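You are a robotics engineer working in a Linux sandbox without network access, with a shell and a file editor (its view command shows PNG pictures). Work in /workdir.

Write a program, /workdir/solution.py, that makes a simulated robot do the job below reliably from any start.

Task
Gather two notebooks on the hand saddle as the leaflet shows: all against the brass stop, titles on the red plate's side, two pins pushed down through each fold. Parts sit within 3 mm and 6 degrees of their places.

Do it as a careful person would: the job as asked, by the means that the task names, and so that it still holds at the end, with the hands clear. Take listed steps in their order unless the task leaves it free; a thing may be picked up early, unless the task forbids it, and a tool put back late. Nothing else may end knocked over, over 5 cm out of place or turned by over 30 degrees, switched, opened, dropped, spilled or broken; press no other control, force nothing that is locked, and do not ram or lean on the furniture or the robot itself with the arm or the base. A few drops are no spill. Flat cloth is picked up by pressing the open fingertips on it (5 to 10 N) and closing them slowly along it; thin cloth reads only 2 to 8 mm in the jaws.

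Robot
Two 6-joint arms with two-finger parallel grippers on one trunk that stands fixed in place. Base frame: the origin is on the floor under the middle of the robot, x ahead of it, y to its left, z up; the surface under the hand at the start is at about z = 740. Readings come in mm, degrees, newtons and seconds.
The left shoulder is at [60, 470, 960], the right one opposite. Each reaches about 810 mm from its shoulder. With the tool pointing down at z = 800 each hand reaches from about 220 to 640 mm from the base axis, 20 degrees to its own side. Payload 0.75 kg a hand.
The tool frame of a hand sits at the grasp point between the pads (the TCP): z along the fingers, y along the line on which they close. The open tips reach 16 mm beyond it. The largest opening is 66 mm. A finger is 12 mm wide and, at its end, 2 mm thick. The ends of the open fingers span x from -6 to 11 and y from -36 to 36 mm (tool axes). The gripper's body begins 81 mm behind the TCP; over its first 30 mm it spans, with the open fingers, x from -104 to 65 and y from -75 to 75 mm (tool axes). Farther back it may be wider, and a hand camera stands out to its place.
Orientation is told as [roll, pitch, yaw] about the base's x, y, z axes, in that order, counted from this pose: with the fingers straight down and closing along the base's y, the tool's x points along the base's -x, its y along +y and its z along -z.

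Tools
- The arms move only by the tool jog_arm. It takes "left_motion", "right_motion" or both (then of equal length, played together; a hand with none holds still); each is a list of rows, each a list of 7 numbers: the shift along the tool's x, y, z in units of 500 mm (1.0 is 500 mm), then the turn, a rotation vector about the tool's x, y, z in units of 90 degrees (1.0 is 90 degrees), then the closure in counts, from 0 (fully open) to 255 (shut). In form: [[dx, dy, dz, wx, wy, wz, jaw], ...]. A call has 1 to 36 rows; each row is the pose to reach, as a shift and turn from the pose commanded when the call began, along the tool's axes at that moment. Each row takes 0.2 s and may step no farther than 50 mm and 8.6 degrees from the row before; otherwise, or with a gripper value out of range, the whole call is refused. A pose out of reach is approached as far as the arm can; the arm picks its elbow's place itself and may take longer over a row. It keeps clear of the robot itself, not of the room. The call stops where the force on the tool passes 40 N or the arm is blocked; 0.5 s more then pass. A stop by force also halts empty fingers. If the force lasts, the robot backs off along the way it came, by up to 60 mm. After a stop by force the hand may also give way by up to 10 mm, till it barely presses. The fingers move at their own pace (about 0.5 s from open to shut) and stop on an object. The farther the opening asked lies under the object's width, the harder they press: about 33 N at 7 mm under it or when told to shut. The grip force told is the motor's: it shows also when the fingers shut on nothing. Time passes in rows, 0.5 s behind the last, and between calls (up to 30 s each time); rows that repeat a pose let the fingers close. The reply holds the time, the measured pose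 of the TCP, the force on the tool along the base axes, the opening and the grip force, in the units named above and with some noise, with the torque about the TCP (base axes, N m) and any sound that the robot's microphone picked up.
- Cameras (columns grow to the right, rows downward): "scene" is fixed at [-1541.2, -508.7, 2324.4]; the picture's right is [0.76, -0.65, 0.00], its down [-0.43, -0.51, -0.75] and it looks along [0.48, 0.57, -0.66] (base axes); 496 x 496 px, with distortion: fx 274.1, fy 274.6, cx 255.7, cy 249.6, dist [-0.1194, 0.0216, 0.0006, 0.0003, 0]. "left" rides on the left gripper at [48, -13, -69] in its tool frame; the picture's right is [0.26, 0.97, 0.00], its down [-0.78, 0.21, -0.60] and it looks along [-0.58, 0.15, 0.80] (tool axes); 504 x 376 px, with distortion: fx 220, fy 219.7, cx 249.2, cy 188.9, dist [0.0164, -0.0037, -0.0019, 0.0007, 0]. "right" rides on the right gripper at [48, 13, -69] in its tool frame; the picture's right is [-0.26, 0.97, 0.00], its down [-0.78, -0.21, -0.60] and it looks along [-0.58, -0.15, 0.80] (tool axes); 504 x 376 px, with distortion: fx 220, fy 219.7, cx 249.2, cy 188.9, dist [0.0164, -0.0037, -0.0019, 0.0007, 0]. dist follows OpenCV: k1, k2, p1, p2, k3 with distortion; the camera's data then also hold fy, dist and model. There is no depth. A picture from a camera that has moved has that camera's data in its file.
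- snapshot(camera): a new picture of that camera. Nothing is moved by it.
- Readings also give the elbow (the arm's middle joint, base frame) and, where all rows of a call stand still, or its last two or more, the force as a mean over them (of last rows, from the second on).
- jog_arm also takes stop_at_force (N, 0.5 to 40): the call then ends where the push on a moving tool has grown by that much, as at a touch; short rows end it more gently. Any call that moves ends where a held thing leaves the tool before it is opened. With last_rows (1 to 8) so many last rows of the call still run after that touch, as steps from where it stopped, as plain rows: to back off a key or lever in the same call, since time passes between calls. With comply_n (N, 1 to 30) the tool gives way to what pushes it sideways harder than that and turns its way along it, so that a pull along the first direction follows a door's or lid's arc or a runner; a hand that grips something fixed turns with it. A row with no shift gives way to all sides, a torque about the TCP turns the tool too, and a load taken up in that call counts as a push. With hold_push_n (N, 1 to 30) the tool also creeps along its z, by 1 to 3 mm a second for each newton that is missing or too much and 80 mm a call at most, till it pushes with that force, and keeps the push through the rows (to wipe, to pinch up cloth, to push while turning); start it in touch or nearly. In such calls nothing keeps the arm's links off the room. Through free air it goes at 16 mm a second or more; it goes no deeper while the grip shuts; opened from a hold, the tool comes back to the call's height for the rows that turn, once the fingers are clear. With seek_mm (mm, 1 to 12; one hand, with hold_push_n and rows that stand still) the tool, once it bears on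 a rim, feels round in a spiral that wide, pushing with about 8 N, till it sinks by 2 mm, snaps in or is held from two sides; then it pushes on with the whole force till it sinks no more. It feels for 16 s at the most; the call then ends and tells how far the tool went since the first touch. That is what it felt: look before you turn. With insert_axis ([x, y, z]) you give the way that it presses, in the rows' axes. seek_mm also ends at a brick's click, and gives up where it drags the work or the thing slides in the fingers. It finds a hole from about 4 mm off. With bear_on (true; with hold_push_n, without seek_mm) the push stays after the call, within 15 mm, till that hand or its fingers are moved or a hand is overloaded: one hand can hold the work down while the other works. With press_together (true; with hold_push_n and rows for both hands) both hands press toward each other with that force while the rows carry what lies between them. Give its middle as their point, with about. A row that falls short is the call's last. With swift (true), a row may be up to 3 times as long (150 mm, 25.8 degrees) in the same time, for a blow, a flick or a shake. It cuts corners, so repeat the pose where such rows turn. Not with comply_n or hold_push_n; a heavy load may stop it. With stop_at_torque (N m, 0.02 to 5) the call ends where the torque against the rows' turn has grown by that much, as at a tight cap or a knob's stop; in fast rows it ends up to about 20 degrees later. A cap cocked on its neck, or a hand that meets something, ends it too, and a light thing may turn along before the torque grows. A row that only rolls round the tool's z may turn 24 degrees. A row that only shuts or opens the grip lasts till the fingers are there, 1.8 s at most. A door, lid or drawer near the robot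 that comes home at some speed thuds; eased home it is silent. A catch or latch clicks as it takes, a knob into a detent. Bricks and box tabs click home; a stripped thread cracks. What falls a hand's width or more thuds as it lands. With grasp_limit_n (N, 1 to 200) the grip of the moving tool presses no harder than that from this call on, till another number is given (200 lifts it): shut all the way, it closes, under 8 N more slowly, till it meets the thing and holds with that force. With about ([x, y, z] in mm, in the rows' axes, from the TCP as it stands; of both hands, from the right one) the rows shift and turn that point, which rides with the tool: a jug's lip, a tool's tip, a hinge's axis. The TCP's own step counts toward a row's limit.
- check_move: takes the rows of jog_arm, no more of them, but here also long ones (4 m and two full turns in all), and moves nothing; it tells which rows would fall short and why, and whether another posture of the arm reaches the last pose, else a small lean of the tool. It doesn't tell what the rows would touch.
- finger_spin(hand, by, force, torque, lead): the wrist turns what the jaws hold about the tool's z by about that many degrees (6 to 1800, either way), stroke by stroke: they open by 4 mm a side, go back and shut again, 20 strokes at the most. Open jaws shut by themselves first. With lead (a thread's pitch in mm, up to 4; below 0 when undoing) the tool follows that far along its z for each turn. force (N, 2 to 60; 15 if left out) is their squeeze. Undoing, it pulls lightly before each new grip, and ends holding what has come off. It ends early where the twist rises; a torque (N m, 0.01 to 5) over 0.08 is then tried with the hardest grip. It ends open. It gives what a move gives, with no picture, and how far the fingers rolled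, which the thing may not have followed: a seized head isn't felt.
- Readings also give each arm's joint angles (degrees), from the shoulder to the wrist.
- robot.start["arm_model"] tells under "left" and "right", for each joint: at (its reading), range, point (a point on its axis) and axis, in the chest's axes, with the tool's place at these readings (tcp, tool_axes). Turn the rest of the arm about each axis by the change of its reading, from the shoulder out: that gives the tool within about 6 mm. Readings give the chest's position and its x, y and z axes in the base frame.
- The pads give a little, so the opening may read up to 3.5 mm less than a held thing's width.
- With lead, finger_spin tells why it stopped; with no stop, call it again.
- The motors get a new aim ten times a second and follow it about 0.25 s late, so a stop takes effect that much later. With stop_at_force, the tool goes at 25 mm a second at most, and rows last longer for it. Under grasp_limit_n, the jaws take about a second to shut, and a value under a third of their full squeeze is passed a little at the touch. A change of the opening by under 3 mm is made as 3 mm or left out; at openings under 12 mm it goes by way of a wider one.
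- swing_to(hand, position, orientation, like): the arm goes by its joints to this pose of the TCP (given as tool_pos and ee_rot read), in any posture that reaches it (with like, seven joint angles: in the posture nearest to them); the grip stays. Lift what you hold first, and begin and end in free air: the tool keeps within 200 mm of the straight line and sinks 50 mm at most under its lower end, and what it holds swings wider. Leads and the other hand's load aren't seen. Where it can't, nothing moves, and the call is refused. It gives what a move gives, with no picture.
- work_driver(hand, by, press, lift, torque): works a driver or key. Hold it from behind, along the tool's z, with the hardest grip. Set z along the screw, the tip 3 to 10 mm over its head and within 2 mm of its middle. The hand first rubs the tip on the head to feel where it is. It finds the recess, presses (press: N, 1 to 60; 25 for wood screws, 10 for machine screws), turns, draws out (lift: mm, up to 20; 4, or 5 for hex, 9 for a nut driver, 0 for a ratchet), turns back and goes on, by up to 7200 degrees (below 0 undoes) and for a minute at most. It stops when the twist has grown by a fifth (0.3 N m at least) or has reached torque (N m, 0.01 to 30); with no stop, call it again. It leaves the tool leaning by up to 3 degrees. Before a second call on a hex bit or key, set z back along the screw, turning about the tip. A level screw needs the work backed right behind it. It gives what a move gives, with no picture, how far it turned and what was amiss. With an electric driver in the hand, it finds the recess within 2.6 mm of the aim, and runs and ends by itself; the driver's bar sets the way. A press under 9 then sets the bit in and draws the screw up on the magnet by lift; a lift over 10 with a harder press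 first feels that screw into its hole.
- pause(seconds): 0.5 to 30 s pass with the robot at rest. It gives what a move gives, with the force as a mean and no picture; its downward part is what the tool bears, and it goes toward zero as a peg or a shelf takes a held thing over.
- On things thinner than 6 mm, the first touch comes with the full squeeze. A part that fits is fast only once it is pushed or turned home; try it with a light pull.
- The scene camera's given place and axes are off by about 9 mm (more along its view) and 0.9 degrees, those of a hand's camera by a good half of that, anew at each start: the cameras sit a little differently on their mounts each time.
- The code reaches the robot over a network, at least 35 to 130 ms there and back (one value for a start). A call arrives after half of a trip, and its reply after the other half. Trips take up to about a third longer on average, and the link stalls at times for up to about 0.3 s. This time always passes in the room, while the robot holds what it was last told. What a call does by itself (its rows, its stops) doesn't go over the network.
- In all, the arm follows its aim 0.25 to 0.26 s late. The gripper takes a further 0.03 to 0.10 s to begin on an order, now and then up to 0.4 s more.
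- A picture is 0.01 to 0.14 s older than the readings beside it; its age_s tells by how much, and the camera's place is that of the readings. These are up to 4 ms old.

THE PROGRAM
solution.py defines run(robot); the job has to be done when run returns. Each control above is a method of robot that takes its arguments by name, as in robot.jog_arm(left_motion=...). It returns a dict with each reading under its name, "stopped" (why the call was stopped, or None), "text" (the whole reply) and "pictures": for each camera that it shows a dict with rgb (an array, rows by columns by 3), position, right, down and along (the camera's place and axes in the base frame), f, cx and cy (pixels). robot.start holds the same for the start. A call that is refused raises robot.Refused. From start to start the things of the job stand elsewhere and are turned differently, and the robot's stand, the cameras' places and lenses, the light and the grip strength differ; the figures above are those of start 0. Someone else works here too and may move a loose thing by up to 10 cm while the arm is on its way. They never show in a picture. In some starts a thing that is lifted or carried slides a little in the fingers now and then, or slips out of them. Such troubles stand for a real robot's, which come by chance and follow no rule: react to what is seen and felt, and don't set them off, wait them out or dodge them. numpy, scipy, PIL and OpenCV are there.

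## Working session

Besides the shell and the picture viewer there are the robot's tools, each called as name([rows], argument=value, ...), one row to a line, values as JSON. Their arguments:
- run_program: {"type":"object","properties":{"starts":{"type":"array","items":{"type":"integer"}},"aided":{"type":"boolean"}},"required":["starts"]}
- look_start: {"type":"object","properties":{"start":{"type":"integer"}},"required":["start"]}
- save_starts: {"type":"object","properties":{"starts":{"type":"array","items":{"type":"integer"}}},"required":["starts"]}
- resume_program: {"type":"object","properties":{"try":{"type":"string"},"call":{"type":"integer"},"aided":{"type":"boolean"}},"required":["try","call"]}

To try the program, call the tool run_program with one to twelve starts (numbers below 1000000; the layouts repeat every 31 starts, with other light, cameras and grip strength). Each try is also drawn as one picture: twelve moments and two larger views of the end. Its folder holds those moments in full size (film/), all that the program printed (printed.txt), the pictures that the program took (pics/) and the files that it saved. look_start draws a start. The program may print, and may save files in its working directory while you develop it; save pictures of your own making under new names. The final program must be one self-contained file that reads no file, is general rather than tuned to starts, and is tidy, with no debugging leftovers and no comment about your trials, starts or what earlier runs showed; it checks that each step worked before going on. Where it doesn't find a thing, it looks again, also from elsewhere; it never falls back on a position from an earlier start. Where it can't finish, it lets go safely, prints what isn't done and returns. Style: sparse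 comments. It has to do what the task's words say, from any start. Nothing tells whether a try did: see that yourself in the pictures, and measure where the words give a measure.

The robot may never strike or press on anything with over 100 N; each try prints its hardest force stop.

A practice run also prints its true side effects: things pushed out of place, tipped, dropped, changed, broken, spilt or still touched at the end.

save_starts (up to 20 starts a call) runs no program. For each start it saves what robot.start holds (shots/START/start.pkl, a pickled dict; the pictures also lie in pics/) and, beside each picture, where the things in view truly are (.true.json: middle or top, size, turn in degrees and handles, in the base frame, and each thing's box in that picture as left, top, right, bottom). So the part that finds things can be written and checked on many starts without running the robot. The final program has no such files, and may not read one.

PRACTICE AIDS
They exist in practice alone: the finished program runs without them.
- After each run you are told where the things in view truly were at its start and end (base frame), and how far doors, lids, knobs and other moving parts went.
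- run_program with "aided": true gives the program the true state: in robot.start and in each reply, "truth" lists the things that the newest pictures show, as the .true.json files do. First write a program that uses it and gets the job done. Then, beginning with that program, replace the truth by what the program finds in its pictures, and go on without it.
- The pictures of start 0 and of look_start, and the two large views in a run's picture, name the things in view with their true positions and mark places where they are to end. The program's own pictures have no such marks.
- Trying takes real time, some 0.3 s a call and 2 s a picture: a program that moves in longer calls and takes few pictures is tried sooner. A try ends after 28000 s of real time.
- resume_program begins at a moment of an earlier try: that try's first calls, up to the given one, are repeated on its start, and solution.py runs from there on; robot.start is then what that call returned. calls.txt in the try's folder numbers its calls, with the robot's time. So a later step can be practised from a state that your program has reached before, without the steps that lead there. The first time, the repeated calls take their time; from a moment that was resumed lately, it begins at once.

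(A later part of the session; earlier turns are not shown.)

```bash
cd /workdir; cat src/e_job.py | sed -n 361,700p
```

```text
        arm.travel(tool(max(self.gap(fold, half) + 12, OVERHANG + 8), 30))
        self.sight(arm, fold)
        for attempt in range(6):
            home = self.gap(fold, half) < min(1.0 + 0.4 * attempt, 2.2)
            if home or attempt == 5:
                break
            expect(arm.go(tool(max(self.gap(fold, half) + 7, OVERHANG + 4)), 0.3), f"the way to the {fold} is blocked")
            self.sight(arm, fold)
            if self.gap(fold, half) > OVERHANG + 6:
                arm.go(tool(OVERHANG + 4, -1), 0.15, free=False)
                self.sight(arm, fold, others=pushed()[1])
            arm.trim(tool(OVERHANG + 4), corner, (2.5, 1.5, max(room / 2 - 1.5, 0.8)), tries=6)
            note("z0", round((apply(arm.tool, corner) - apply(tool(0), corner))[2], 1))
            if self.stacks[half]:
                arm.shove(tool(-1.5 - 0.7 * attempt, -0.7), corner, 0.15)
            else:
                # On the bare saddle, a fold springs up when it is squeezed against the stop.
                arm.shove(tool(1.5, -0.7), corner, 0.15)
                arm.creep(tool(0.8 - 0.3 * attempt, -0.7), corner, -half * scene.frame(self.saddle)[:3, 0])
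            reached, unmoved = pushed()
            arm.shove(tool(reached + 5, 1), corner, 0.2)
            arm.go(tool(OVERHANG + 4, 25), 0.4, free=False)
            self.sight(arm, fold, others=unmoved)
            note("pushed", f"{depth:.1f} reached {reached:.1f} gap {self.gap(fold, half):.1f}")
            depth = np.clip(depth + (-1 if reached > 6.5 else 1) * (self.gap(fold, half) > 4), -1, room + 1)
        arm.go(raised(arm.tool, 30), 0.6)
        return home

    def set_down(self, arm, place, way=None):
        thing = arm.held
        if way:
            expect(arm.follow(line(arm.tool, way[0]) + way[1:], 0.4), f"the {thing} was stopped on its way")
        else:
            arm.travel(raised(place @ inv(thing.local), 30))
        self.look(arm, thing, FOLD_SLIDE)
        arm.go(raised(place @ inv(thing.local), 1), 0.2, free=False)
        self.release(arm, place)
        arm.follow(line(arm.tool, raised(arm.tool, 60)) if thing.kind == "pin" else self.draw_back(arm), 0.5)
        self.look(arm, thing, (1, 1, 3, 4, 4, 1))
        check("set", self, thing)

    def route(self, fold, half):
        """The best plan for a fold, and whether it leads straight to the saddle or to a better place on the board."""
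        planner, start, goals = Planner(self.scene, fold), self.scene.frame(fold), self.goals(fold, half)
        direct = planner.direct(start, goals)
        relay = planner.relay(start, goals, min(direct.cost - 1.5, WORST)) if direct.cost > 5 else NO_PLAN
        return (relay, False) if relay.hand else (direct, True)

    def carry(self, fold, half):
        plan, direct = self.route(fold, half)
        note("plan", fold, half, plan.hand, round(plan.cost, 1), direct, "LEAF" if plan.grasps is LEAVES else "SPINE", describe(plan.grasp), plan.hand and untwist(inv(self.scene.frame(self.saddle)) @ plan.goal))
        expect(plan.hand, f"the {fold} cannot be reached")
        arm, self.plan = self.take_over(plan.hand), plan
        self.approach(arm, fold, plan)
        (self.lift_by_leaf if plan.grasps is LEAVES else self.lift_by_spine)(arm, fold, plan.grasp)
        way = plan.grasps is PINCHES and not direct and Planner(self.scene, fold).glide(fold.origin, plan)
        note("glide", bool(way)) if plan.grasps is PINCHES else 0
        if way:
            return self.set_down(arm, plan.goal, way)
        arm.go(raised(arm.tool, 40), 0.6)
        self.watch_fold(arm, fold)
        if direct:
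            self.hang(arm, fold, half, plan)
        else:
            self.set_down(arm, plan.goal)

    def gather(self, fold, half):
        """Brings a fold nearer to its place; tells whether it is there."""
        expect(fold.score, f"the {fold} is not to be seen standing")
        off, gap = untwist(inv(self.seat(fold, half)) @ self.on_saddle(fold)), self.gap(fold, half)
        astride = np.abs(off[:3]).max() < 4 and np.abs(off[4:]).max() < 3.5 and -3 < gap < 70
        if not astride:
            self.carry(fold, half)
        elif (gap < 1.5 and fold.parent is self.saddle) or self.slide(fold, half):
            self.scene.put(fold, shift(half * 0.6) @ self.seat(fold, half), (0, 0, 0, 0.7, 0, 0), self.saddle)
            return True

    # ------------------------------------------------------------ pins

    def inspect(self, pin):
        """Finds out from close by how a stray pin lies."""
        scene, head, views = self.scene, apply(self.scene.frame(pin), (0, 0, -PIN_HEAD / 2)), []
        arm = self.take_over(min(HANDS, key=lambda hand: np.linalg.norm(head - shoulder(hand))))
        arm.open_to(OPEN)
        for _ in range(2):
            taken = [unit(view.camera[:3, 3] - head) for view in views]
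            post = viewpoint(scene, arm.hand, head, lambda d: 6 * (1 - d[:, 2]) + sum(60 * np.maximum(d @ t - 0.75, 0) for t in taken),
                             150, scene.solids([pin]))
            expect(post is not None, "a fallen pin cannot be looked at")
            arm.travel(post)
            views.append(self.look(arm))
        for view in views:
            scene.aim(view)
        before, results = scene.state(), []
        for top, m in pin_poses(views, head):
            scene.restore(before)
            scene.put(pin, m, (3, 3, 0, 1.5, 1.5, 1.5))
            for view in views:
                scene.fit(view, [pin])
                top += pin.support
            results.append((top, scene.state()))
        top, state = max(results, key=lambda result: result[0])
        scene.restore(state)
        note("inspect", [round(r[0], 1) for r in results], scene.frame(pin)[:3, 3], scene.frame(pin)[:3, 2] * 10)
        check("stray", self, pin)
        expect(top > 2.5, "a fallen pin is not to be made out")

    def pick_pin(self, arm, pin, take):
        scene = self.scene
        grasp = inv(pin_frame(scene, pin)) @ take

        def tool(height):
            return raised(pin_frame(scene, pin) @ grasp, height)

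        scene.put(pin, pin_frame(scene, pin), (3, 3, 0, 3, 3, 2 if pin.stray else 0.7))
        arm.open_to(PIN_OPENING)
        arm.travel(tool(60))
        for height, spread in ((28, 1), (0, 1), (None, 0.5)):
            self.look(arm, pin, (spread, spread, 0, spread, spread, spread if pin.stray else 0.1))
            check("pick", self, pin)
            self.confirm(pin, 0.55, "a pin is not where it was")
            if height is not None:
                expect(arm.go(tool(height), 0.4), "the way to a pin is blocked")
        arm.trim(tool(-1.5 * pin.stray), tolerance=(0.8, 0.8, 1 if pin.stray else 2))
        arm.grip(0, FULL_GRIP)
        note("grip", arm.opening)
        expect(8 < arm.opening < 27, "the fingers missed a pin")
        self.take(arm, pin, arm.tool, (0, 0, -PIN_GRIP_DEPTH), (3, 3, 0, 1, 1, 1))
        self.draw(arm, pin)

    def draw(self, arm, pin):
        """Lifts a pin out of its block, without forcing one that jams."""
        start = arm.tool
        for _ in range(5):
            if arm.go(raised(start, 40), 0.2, stop_at_force=22) or arm.tool[2, 3] > start[2, 3] + 28:
                self.look(arm, pin, PIN_SLIDE)
                check("held", self, pin)
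                return
        arm.go(start, 0.1, free=False)
        self.release(arm, pin.origin)
        arm.go(raised(start, 50), 0.4)
        raise Trouble("a pin sticks in its block")

    def insert(self, arm, x, push):
        scene, pin, helper, notches = self.scene, arm.held, self.other(arm), [0.7 * np.sign(x)]

        def hole():
            return apply(scene.frame(self.saddle), (x, 0, HOLE_Z))

        def tool(height, aim=(0, 0)):
            """Holds the pin upright with its tip this far along the way that it will sink."""
            held, way = push @ pin.local, arm.sink_axes(hole())[2]
            upright = Rotation.from_rotvec(np.cross(held[:3, 2], (0, 0, 1))).as_matrix() @ held[:3, :3]
            arc = max(height + 2, 0) * way * (1, 1, 0) / way[2]
            aside = scene.frame(self.saddle)[:3, :2] @ aim
            return pose(upright, hole() + aside + arc + (0, 0, PIN_LENGTH + height)) @ inv(pin.local)

        def point():
            return apply(pin.local, (0, 0, -PIN_LENGTH))

        def watch(scale=1.0):
            """The tip's offset from the hole, in the saddle's axes, and whether the shaft is seen to pass outside."""
            views = [self.look(viewer, pin, scale * share * np.array(PIN_SLIDE)) for viewer, share in viewers]
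            off = apply(self.on_saddle(pin), (0, 0, -PIN_LENGTH)) - (x, 0, HOLE_Z)
            notches.append(scene.notch(views[-1], x) if off[2] > 3 else None)
            note("tip", f"{pin.support:.2f}/{pin.samples}", off, arm.force[2], notches[-1], truerr(self, pin))
            return off, off[2] < -6 and any(scene.shaft_outside(view, x, -off[2] - 1) for view in views)

        def descend(aim):
            """Takes the tip down by stages for as long as it stays inside; tells where it got to."""
            arm.sink(apply(arm.tool, point())[2] - hole()[2] + 12)
            for least, leeway, heights in ((6, 2.9, [-23]), (14.5, 3.4, [-32, -46])):
                off, outside = watch(least / 6)
                if outside or -off[2] < least or abs(off[1]) > leeway or abs(off[0]) > 4.5:
                    return False, off
                for height in heights:
                    arm.go(tool(height, aim * (height > -30) / 2), 0.1, free=False)
            for height in (-50, -54, None):
                off, outside = watch(2)
                astray = outside or abs(off[1]) > 4.5 or (pin.support < 0.5 and pin.samples > 8)
                if astray or off[2] < -40 or not height:
                    return not astray and off[2] < -30, off
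                arm.go(tool(height), 0.1, free=False)

        arm.travel(tool(30))
        scene.loosen(self.saddle, JOLT)
        self.look(arm, pin, np.multiply(PIN_SLIDE, 2))
        self.confirm_saddle(arm)
        own = unit(((push @ scene.mounts[arm.hand])[:3, 3] - hole()) * (1, 1, 0))

        def wish(ways):
            """Best is a low view across the own camera's, yet not right along the ridge."""
            beside = 4 * np.exp(-(ways @ scene.frame(self.saddle)[:3, 1] / 0.22) ** 2)
            return beside + 2 / np.maximum(1 - (unit(ways[:, :2]) @ own[:2]) ** 2, 0.01) + (np.maximum(ways[:, 2] - 0.5, 0) / 0.25) ** 2

        post = viewpoint(scene, helper.hand, hole() + (0, 0, 12), wish, 150, arm_solids(arm.hand, tool(0)) + arm_solids(arm.hand, tool(-42)))
        viewers = [(arm, 1)] if post is None else [(helper, 1), (arm, 0.5)]
        if post is not None:
            helper.open_to(OPEN)
            helper.travel(post)
            note("post", apply(inv(scene.frame(self.saddle)), (post @ scene.mounts[helper.hand])[:3, 3]) - (x, 0, HOLE_Z), "own", own @ scene.frame(self.saddle)[:3, :3] * 10)
            self.look(helper, pin, PIN_SLIDE)
        aim, aside, detours = np.zeros(2), 0.0, np.sign(x) * np.array([0.15, 1.0, -0.6, 1.8])
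        for attempt in range(9):
            expect(attempt < 8, "a pin does not find its hole")
            arm.go(tool(9, aim), 0.2)
            for number in range(8):
                height = watch(4 if attempt and not number else 1)[0][2]
                aim = np.array([0.7 * np.mean([n for n in notches if n is not None][-2:]) + detours[0], aside])
                miss = apply(tool(height, aim), point()) - apply(arm.tool, point())
                if np.linalg.norm(miss) < 0.8 and 1.5 < height < 13:
                    break
                arm.trim(tool(7, aim), point(), (0.55, 0.55, 4.5), 8, arm.sink_axes(hole()))
            down, off = descend(aim)
            if down:
                break
            note("MISS", aim)
            # A pin that has got into the cover's hole was held up by a lower fold.
            detours = np.roll(detours, -int(off[2] < -2.5 and abs(off[1]) < 2))
            aside = np.clip(0.7 * aside - off[1] / 5, -1.2, 1.2)
        self.release(arm, shift(x, 0, PIN_SEAT_Z), self.saddle)
        arm.go(raised(arm.tool, 35), 0.4)
        self.look(arm, pin, (1, 1, 0, 0.7, 0.7, 1.5))
        check("done", self, pin)
        arm.go(raised(arm.tool, 30), 0.6)
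        expect(pin.support > 0.55 and np.linalg.norm(pin.local[:3, 3] - (x, 0, PIN_SEAT_Z)) < 4, "a pin is not down in its hole")
        return pin

    def fasten(self):
        """Sets a pin into the first open hole; a stray pin goes first, into the hole that suits it."""
        scene = self.scene
        seats = {x: scene.frame(self.saddle) @ shift(x, 0, PIN_SEAT_Z) for x in self.holes}
        arm = next((arm for arm in self.arms.values() if arm.held), None)
        if arm:
            push = best_pin_grasp(scene, arm.hand, arm.held, seats[self.holes[0]], self.pin_lean, 50, 12)[1]
            expect(push is not None, "a hole cannot be reached")
        else:
            pins = [t for t in self.loose("red") if t.score]
            expect(pins, "no pin is to be seen")
            strays = [t for t in pins if t.stray][:1]
            for pin in strays:
                self.inspect(pin)
                for x, seat in seats.items():
                    if np.linalg.norm(scene.frame(pin)[:3, 3] - seat[:3, 3]) < 3:
                        return self.pinned(pin, x)
            plans = {x: plan_pin(scene, strays or pins, seats[x]) for x in (self.holes if strays else self.holes[:1])}
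            self.holes.sort(key=lambda x: plans[x][0] if x in plans else np.inf)
            cost, hand, pin, lean, take, push = plans[self.holes[0]]
            note("pin plan", self.holes[0], hand, round(cost, 1), hand and describe(inv(scene.frame(self.saddle)) @ push))
            expect(hand, "a pin or its hole cannot be reached")
            arm, self.pin_lean = self.take_over(hand), lean
            self.pick_pin(arm, pin, take)
        return self.pinned(self.insert(arm, self.holes[0], push), self.holes[0])

    def pinned(self, pin, x):
        self.scene.put(pin, shift(x, 0, PIN_SEAT_Z), (1, 1, 0, 0.5, 0.5, 0.5), self.saddle)
        self.pins.append(pin)
        self.holes = [other for other in HOLES if other in self.holes and other != x]
        return True

    # ------------------------------------------------------------ the whole

    def free_hands(self, keep=()):
        """Puts back what the hands still hold, but for the kinds to keep, and parks them."""
        for arm in sorted(self.arms.values(), key=lambda arm: bool(arm.held)):
            if arm.held and not arm.holds:
                self.release(arm, self.scene.frame(arm.held))
            elif arm.held and arm.held.kind not in keep:
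                self.set_down(arm, arm.held.origin)
            elif not arm.held and arm.opening < PIN_OPENING - 2:
                arm.grip(PIN_OPENING)
            self.park(arm)
        for thing in self.loose():
            if thing.parent:
                self.scene.put(thing, self.scene.frame(thing), LOOSE[thing.kind])

    def persist(self, step, *arguments):
        """Repeats a step till it is done; after a mishap everything is looked for again."""
        mishaps = self.mishaps = []
        for _ in range(12):
            try:
                if mishaps and mishaps[-1]:
                    self.free_hands(keep=("pin",))
                    self.survey()
                    mishaps.append(None)
                if step(*arguments):
                    return
            except (Trouble, self.robot.Refused) as trouble:
                note("TROUBLE", trouble)
                mishaps.append(str(trouble))
                if mishaps.count(mishaps[-1]) > 3:
                    break
        raise Impasse(next((trouble for trouble in mishaps[::-1] if trouble), "a fold does not come up to the stop"))

    def stack(self, fold, half):
        self.persist(self.gather, fold, half)
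        self.stacks[half].append(fold)

    def review(self, half):
        """Makes sure that the top fold of this half has not been knocked away from the stop."""
        fold = self.stacks[half].pop()
        self.scene.put(fold, shift(half * 2) @ self.seat(fold, half), ASTRIDE, self.saddle)
        self.stack(fold, half)

    def effort(self, folds, half):
        plans = [self.route(fold, side) for fold, side in zip(folds, (half, -half))]
        return sum(plan.cost + 3 * (not direct) for plan, direct in plans)

    def work(self):
        self.arms["right"].swing(parking("right"))
        self.survey()
        self.assemble()

    def assemble(self):
        left_half = 1 if self.scene.frame(self.saddle)[1, 0] > 0 else -1
        for layer, colours in enumerate(LAYERS):
            for half in (half for half in (left_half, -left_half)[::1 if layer % 2 else -1] if len(self.stacks[half]) == layer):
                folds = sorted(self.loose(colours[half > 0]), key=lambda t: -t.local[1, 3] * half * left_half)
                if len(folds) == 2 and self.effort(folds, half) > 22:
                    folds = min(folds, folds[::-1], key=lambda order: self.effort(order, half))
                self.stack(folds[0], half)
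                if self.stacks[-half] and (self.mishaps or not layer):
                    self.review(-half)
        while self.holes:
            self.persist(self.fasten)


def run(robot):
    job = Job(robot)
    try:
        job.work()
    except Exception as reason:
        note(traceback.format_exc()) if not isinstance(reason, Impasse) else 0
        print(f"Not done, as {reason}. Still to place:", ", ".join(str(t) for t in job.parts if t not in job.done))
    for _ in range(3):
        try:
            return job.free_hands()
        except (Trouble, robot.Refused) as reason:
            print(f"The hands are not clear yet, as {reason}.")
```

```bash
cd /workdir; cat src/d_plan.py; cat dev/build.py
```

```text
# ---------------------------------------------------------------- choosing grasps

PINCH_DEPTH, FOLD_OPENING, LEAF_OPENING = 3.0, 36.0, 12.0
HOVER, GLIDE, WORST = 108.0, 16.0, 55.0
AIRBORNE = 14.0  # the cost of carrying a fold high up by its spine, from where it may drop
BOARD_PLACES = grid(np.arange(-360, 361, 30), np.arange(-120, 121, 10), np.arange(0, 360, 22.5))
NEARBY = grid(np.arange(-48, 49, 12), np.arange(-48, 49, 12), np.arange(-105, 106, 15))
Grasps = namedtuple("Grasps", "takes holds costs opening risk")
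Plan = namedtuple("Plan", "cost hand grasps grasp goal tool")
NO_PLAN = Plan(np.inf, None, None, None, None, None)


def strain(hand, tools, margin=0):
    """How awkward each tool pose is; infinite where the arm cannot take it."""
    q, reach = joints(hand, tools), stretch(hand, tools) + margin
    room = np.minimum(q - JOINT_LOW, JOINT_HIGH - q).min(-1)
    cost = (np.maximum(reach - 575, 0) / 16) ** 2 + (np.maximum(reach - STEADY_REACH, 0) / 3) ** 2
    cost += (np.maximum(20 - room, 0) / 10) ** 2
    return np.where((reach < REACH) & (room > 6), cost, np.inf)


def spine_grasps():
    """Tool poses in a fold's frame, as it is taken and as it is then held, and what speaks against each.

    The fingers lean along the ridge, so that one corner of each meets the spine.
    """
    rows = grid(np.arange(20, 61, 5), np.arange(-12, 13, 4), (-5, 0, 5), (1, -1), (1, -1))
    poses = [[shift(offset, 0, FOLD_HEIGHT - PINCH_DEPTH) @ turn(0, across * share) @ turn(1, along * way)
              @ turn(2, 90 - 90 * side) @ DOWN @ shift(*-TIP + (4.9 * side * way, 0, 0))
              for along, across, offset, way, side in rows] for share in (1, 0)]
    return Grasps(*np.array(poses), (((rows[:, :3] - (28, 0, 0)) / (22, 5, 3)) ** 2).sum(1) + 2, FOLD_OPENING, 1.2)


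def leaf_grasps():
    """Grasps on both faces of one leaf, at an end of the fold; one finger reaches under the leaf."""
    takes, costs, fingers = [], [], finger_points(LEAF_OPENING, 25)
    for end, leaf, side, lean, depth, overlap in grid((1, -1), (1, -1), (1, -1), (25, 32, 40, 50, 60, 70), (40, 50, 60, 70), (5, 9)):
        ridge = shift(z=FOLD_HEIGHT - 1.5)
        take = (ridge @ turn(0, 20 * leaf) @ shift(end * (FOLD_LENGTH / 2 - overlap), 0, -depth) @ turn(1, end * lean)
                @ turn(2, 90 - 90 * side * end) @ DOWN @ shift(*-TIP - (4.9 * side, 0, 0)))
        beyond = Obstacles([(ridge @ turn(0, -20 * leaf), hull(grid((-70, 70), (-0.6, 0.6), (-90, 1.5))))])
        if beyond.distance(apply(take, fingers)) > 2.5:
            takes.append(take)
            costs.append(((lean - 42) / 24) ** 2 + ((depth - 58) / 25) ** 2 + (9 - overlap) / 3 + (1 - side) / 2)
    return Grasps(np.array(takes), np.array(takes), np.array(costs), LEAF_OPENING, 0.3)


def end_pushes():
    """Poses in which the lowest corner of the shut fingertips meets an end of the ridge."""
    rows = grid((1, -1), (1, -1), (-25, 0, 25), (5, 15, 25, 35, 45), np.arange(-40, 51, 10))
    poses = np.array([shift(end * FOLD_LENGTH / 2, 0, FOLD_HEIGHT) @ turn(2, yaw) @ turn(1, end * out)
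                      @ pointing((0, 0, 0), 90 * side, lean) @ shift(*-TIP - (np.clip(lean / 4, -4.9, 4.9), 2.3 * end * side, 0))
                      for end, side, yaw, out, lean in rows])
    return Grasps(poses, poses, (((rows[:, 2:] - (0, 28, 30)) / (22, 13, 28)) ** 2).sum(1), 0.0, 0.0)


LEAVES, PINCHES, PUSHES = leaf_grasps(), spine_grasps(), end_pushes()


def backed(plan, distance):
    """The plan's grasp, drawn back along the way by which the fingers come."""
    return plan.grasp @ shift(z=-distance) if plan.grasps is LEAVES else raised(plan.grasp, distance)


def clearance(hand, tool, opening, obstacles, others):
    """Least room round the hand: the body to everything, the fingers to all but what they work on."""
    body = np.r_[apply(tool, BODY), arm_points(hand, tool)]
    return min(obstacles.distance(body) - 4, others.distance(apply(tool, finger_points(opening))))


def crowding(room):
    return np.inf if room < 5 else (max(18 - room, 0) / 7) ** 2


def cheapest(plans):
    return min(plans, key=lambda plan: plan.cost, default=NO_PLAN)


def toil(hand, grasps, starts, goals):
    """The cost of carrying a fold between these tool poses."""
    turned = np.abs(joints(hand, goals) - joints(hand, starts)).max(-1)
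    return grasps.risk * (np.linalg.norm((goals - starts)[..., :3, 3], axis=-1) + turned) / 110


class Planner:
    """Chooses hand and grasp for carrying one fold. A goal is a pair of a cost and the fold's pose."""

    def __init__(self, scene, fold):
        saddle = scene.things[1]
        self.scene, self.fold, self.stop = scene, fold, scene.frame(saddle)[:3, 3]
        self.all, self.own = Obstacles(scene.solids([fold])), Obstacles([(np.eye(4), fold.shape.hulls[0])])
        self.upright = Obstacles([solid for solid in scene.solids([fold, scene.things[0]]) if solid[1] is not TABLE])
        self.beside = Obstacles([solid for solid in scene.solids([fold] + [t for t in scene.things if t.parent is saddle])
                                 if solid[1] is not saddle.shape.hulls[1]])

    def crowding(self, hand, grasps, place, grasp):
        room = clearance(hand, place @ grasp, grasps.opening, self.all, self.all if grasps is LEAVES else self.beside)
        return crowding(room) + crowding(self.own.distance(apply(grasp, BODY)) + 2)

    def strain(self, hand, grasps, place):
        """The cost of each grasp at a place. On the saddle only the outer end is free."""
        cost = strain(hand, place @ grasps.holds)
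        if place[2, 3] < BOARD_Z + 20:
            return cost
        stop = apply(inv(place), self.stop)[0]
        cost += grasps.risk * np.minimum(strain(hand, raised(place, BOARD_Z + 50 + HOVER - place[2, 3]) @ grasps.holds), 4)
        if grasps is PUSHES:  # the wrist unbends in a push
            cost += (np.maximum(42 - joints(hand, place @ grasps.holds)[:, 4], 0) / 6) ** 2
        if grasps is not PINCHES:
            return np.where(grasps.holds[:, 0, 3] * stop > 0, np.inf, cost)
        return cost + 1.2 * (grasps.holds[:, 0, 0] * stop < 0)

    def carry(self, start, goals, grasps, bound):
        options = []
        for hand in HANDS:
            takes = start @ grasps.takes
            pick = grasps.costs + strain(hand, takes)
            for extra, goal in goals if pick.min() < bound else ():
                costs = pick + extra + self.strain(hand, grasps, goal) + toil(hand, grasps, takes, goal @ grasps.holds)
                options += [(costs[k], hand, k, goal) for k in np.flatnonzero(costs < bound)]
        best, picks = NO_PLAN._replace(cost=bound), {}
        for cost, hand, k, goal in sorted(options, key=lambda option: option[0])[:2500]:
            if cost >= best.cost:
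                break
            if (hand, k) not in picks:
                picks[hand, k] = self.crowding(hand, grasps, start, grasps.takes[k])
            if cost + picks[hand, k] < best.cost:
                cost += picks[hand, k] + self.crowding(hand, grasps, goal, grasps.holds[k])
                best = cheapest([best, Plan(cost, hand, grasps, grasps.takes[k], goal, goal @ grasps.holds[k])])
        return best if best.hand else NO_PLAN

    def direct(self, start, goals, bound=WORST):
        """The better of a leaf grasp and a spine grasp, each with its own list of goals."""
        leaf = self.carry(start, goals[0], LEAVES, bound)
        return cheapest([leaf, self.carry(start, goals[1], PINCHES, min(bound, leaf.cost))])

    def free(self, way, points):
        rooms = [self.upright.distance(apply(m, points)) for m in way]
        return min(rooms) > min(rooms[0] - 1, 5)

    def glide(self, start, plan):
        """The tool's straight way to a place on the board with the fold just above it, unless something is in it."""
        way, grasp = [raised(m, GLIDE) for m in line(start, plan.goal)], inv(plan.goal) @ plan.tool
        tools = [within_reach(plan.hand, m @ blend(plan.grasp, grasp, t)) for m, t in zip(way, np.linspace(0, 1, len(way)))]
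        q = joints(plan.hand, np.array(tools))
        smooth = np.abs(np.diff(q, axis=0)).max() < 20 and ((q > JOINT_LOW) & (q < JOINT_HIGH)).all()
        return tools if smooth and self.free(way, FOLD_RIM) and self.free(tools, BODY) else None

    def guess(self, places, goals, kinds, spine=0.0):
        """Rough costs of carrying between each of the places and the goals."""
        guesses = np.full(len(places), np.inf)
        ends = [[self.beside.distance(apply(place, grid([end], (-12, 12), (60, 90)))) for place in places] for end in (-105, 105)]
        tight = (np.maximum(22 - np.array(ends), 0) / 9) ** 2
        for (grasps, options), hand in itertools.product(zip(kinds, goals), HANDS):
            table = np.array([extra + grasps.costs + self.strain(hand, grasps, goal) for extra, goal in options])
            for k in np.argsort(table.min(0))[:160]:
                goal = options[table[:, k].argmin()][1]
                cost = table[:, k].min()
                cost += self.crowding(hand, grasps, goal, grasps.holds[k]) if cost < WORST else 0
                if cost < WORST:
                    tools = places @ grasps.holds[k]
                    cost += strain(hand, tools) + toil(hand, grasps, goal @ grasps.holds[k], tools)
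                    guesses = np.minimum(guesses, cost + (tight[int(grasps.holds[k, 0, 3] > 0)] if grasps is LEAVES else spine))
        return guesses

    def relay(self, start, goals, bound=WORST):
        """The way to a free place on the board from which the fold can reach a goal; the cost is that of both ways."""
        board = self.scene.frame(self.scene.things[0])
        here = inv(board) @ start
        places = np.array([standing(*row, 0) for row in np.r_[BOARD_PLACES, NEARBY + (*here[:2, 3], heading(here))]])
        feet = places[:, :2] @ grid((-42, 42), (-32, 32), [0], [1]).T
        places = board @ places[(np.abs(feet).max(2) < (416, 156)).all(1)]
        rooms = np.array([self.upright.distance(apply(place, FOLD_RIM)) for place in places])
        places, rooms = places[rooms > 7], rooms[rooms > 7]
        near = (np.linalg.norm((places - start)[:, :3, 3], axis=1) < 170) & (places[:, :3, 0] @ start[:3, 0] > -0.5)
        near[near] = [self.free([blend(start, place, t) for t in np.arange(0, 1, 0.2)], FOLD_RIM) for place in places[near]]
        guesses = (self.guess(places, [[(0, start)]] * 2, (LEAVES, PINCHES._replace(holds=PINCHES.takes)), AIRBORNE * ~near)
                   + self.guess(places, goals, (LEAVES, PINCHES)) + (np.maximum(30 - rooms, 0) / 14) ** 2)
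        best = NO_PLAN._replace(cost=bound)
        for _ in range(24):
            if guesses.min(initial=np.inf) >= best.cost:
                break
            place = places[guesses.argmin()]
            guesses[(np.linalg.norm((places - place)[:, :3, 3], axis=1) < 25) & (places[:, :3, 0] @ place[:3, 0] > 0.97)] = np.inf
            first = self.direct(start, [[(0, place)]] * 2, best.cost)
            if first.grasps is PINCHES and not self.glide(start, first):
                first = self.direct(start, ([(0, place)], [(AIRBORNE, place)]), best.cost)
            if first.hand:
                best = cheapest([best, first._replace(cost=first.cost + self.direct(place, goals, best.cost - first.cost).cost)])
        return best if best.hand else NO_PLAN


PIN_OPENING = 30.0
PIN_GRIP_DEPTH = 12.0
PUSH_MARGIN = 24.0  # reach kept in hand for setting a pin upright


def pin_grasp(azimuth, lean):
    """Tool pose in a pin's frame; the wrist leans toward the azimuth, the camera below it."""
    return shift(z=-PIN_GRIP_DEPTH) @ turn(2, azimuth + 180) @ DOWN @ turn(1, -lean) @ shift(*-TIP)


PIN_LEANS, AZIMUTHS = np.arange(10, 86, 5), np.arange(0, 360, 10)
PIN_GRASPS = np.array([[pin_grasp(azimuth, lean) for azimuth in AZIMUTHS] for lean in PIN_LEANS])


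def best_pin_grasp(scene, hand, pin, place, row, rise, margin):
    """Cost and tool pose for holding a pin at this place, and up to rise above it, with one of the leans."""
    tools, rest = place @ PIN_GRASPS[row], Obstacles(scene.solids([pin]))
    beside = Obstacles(scene.solids([pin] + [t for t in scene.things if t.kind in FOLDS and t.parent]))
    costs = np.maximum(strain(hand, tools, margin), strain(hand, raised(tools, rise), margin))
    costs = costs + stretch(hand, tools) / 60 - min(stretch(hand, tools)) / 60
    best = (np.inf, None)
    for k in np.argsort(costs):
        if costs[k] >= best[0]:
            break
        room = clearance(hand, raised(tools[k], 3 * (place[2, 2] < 0.5)), PIN_OPENING, rest, beside) + 3
        best = min(best, (costs[k] + crowding(room), tools[k]), key=lambda option: option[0])
    return best


def pin_frame(scene, pin):
    """A pin's pose; one that stands in its block counts as upright."""
    return scene.frame(pin) if pin.stray else shift(*scene.frame(pin)[:3, 3])


def plan_pin(scene, pins, seat):
    """The cheapest cost, hand, pin, lean and tool poses for taking it and for pushing it into the seat."""
    best = (np.inf, None, None, None, None, None)
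    for hand in HANDS:
        for row, lean in enumerate(PIN_LEANS):
            cost, push = best_pin_grasp(scene, hand, None, seat, row, 50, PUSH_MARGIN)
            cost += ((lean - 20) / 20) ** 2
            for pin in pins if cost < best[0] else ():
                more, take = best_pin_grasp(scene, hand, pin, pin_frame(scene, pin), row, 25, 0)
                if cost + more < best[0]:
                    best = (cost + more, hand, pin, row, take, push)
    return best


def viewpoint(scene, hand, target, wish, distance, solids=()):
    """A free tool pose whose camera sees the target, from about the direction that wish rates lowest."""
    rows = grid(np.arange(0, 360, 15), (12, 24, 38, 52, 66, 80, 89), (0.85, 1, 1.25, 1.6, 2), np.arange(0, 360, 30))
    aim = Rotation.from_euler("ZYZ", np.c_[rows[:, 0], 270 - rows[:, 1], rows[:, 3]], degrees=True).as_matrix()
    toward = -aim[:, :, 2]
    cameras = np.tile(np.eye(4), (len(rows), 1, 1))
    cameras[:, :3, :3], cameras[:, :3, 3] = aim @ turn(0, -10)[:3, :3], target + toward * rows[:, 2:3] * distance
    tools = cameras @ inv(scene.mounts[hand])
    costs = wish(toward) + strain(hand, tools) + (np.log(rows[:, 2]) / 0.25) ** 2
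    costs += np.linalg.norm(joints(hand, tools) - scene.readings[hand], axis=1) / 120 + 1.5 * (tools[:, 2, 2] > -0.35)
    obstacles = Obstacles(scene.solids() + list(solids))
    screens, points = Obstacles(list(solids)) if solids else None, np.r_[BODY, finger_points(OPEN)]
    for k in np.argsort(costs)[:min(np.isfinite(costs).sum(), 1500)]:
        if obstacles.distance(np.r_[apply(tools[k], points), arm_points(hand, tools[k])]) < 32:
            continue
        if screens and screens.distance(np.linspace(cameras[k, :3, 3], target, 15)[:-2]) < 6:
            continue
        return tools[k]
    return None
# python3 dev/build.py [log.pkl N] [extra.py]: dev build; python3 dev/build.py final: clean build
import sys,glob,re,os
def source(): return ''.join(open(f).read() for f in sorted(glob.glob('/workdir/src/*.py')))
def dev(replay=None,extra=''): return source()+extra+open('/workdir/dev/tail.py').read()+f"REPLAY={replay!r}\n"
if __name__=='__main__':
    a=sys.argv[1:]
    if a==['final']: s=re.sub(r'(?m)^ *(note|check)\(.*\n','',source())
    else:
        extra=open(a.pop()).read() if a and a[-1].endswith('.py') else ''
        s=dev(None,extra+(f'RESUME={(os.path.abspath(a[0]),int(a[1]))!r}\n' if a else ''))
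    open('/workdir/solution.py','w').write(s); compile(s,'s','exec')
```

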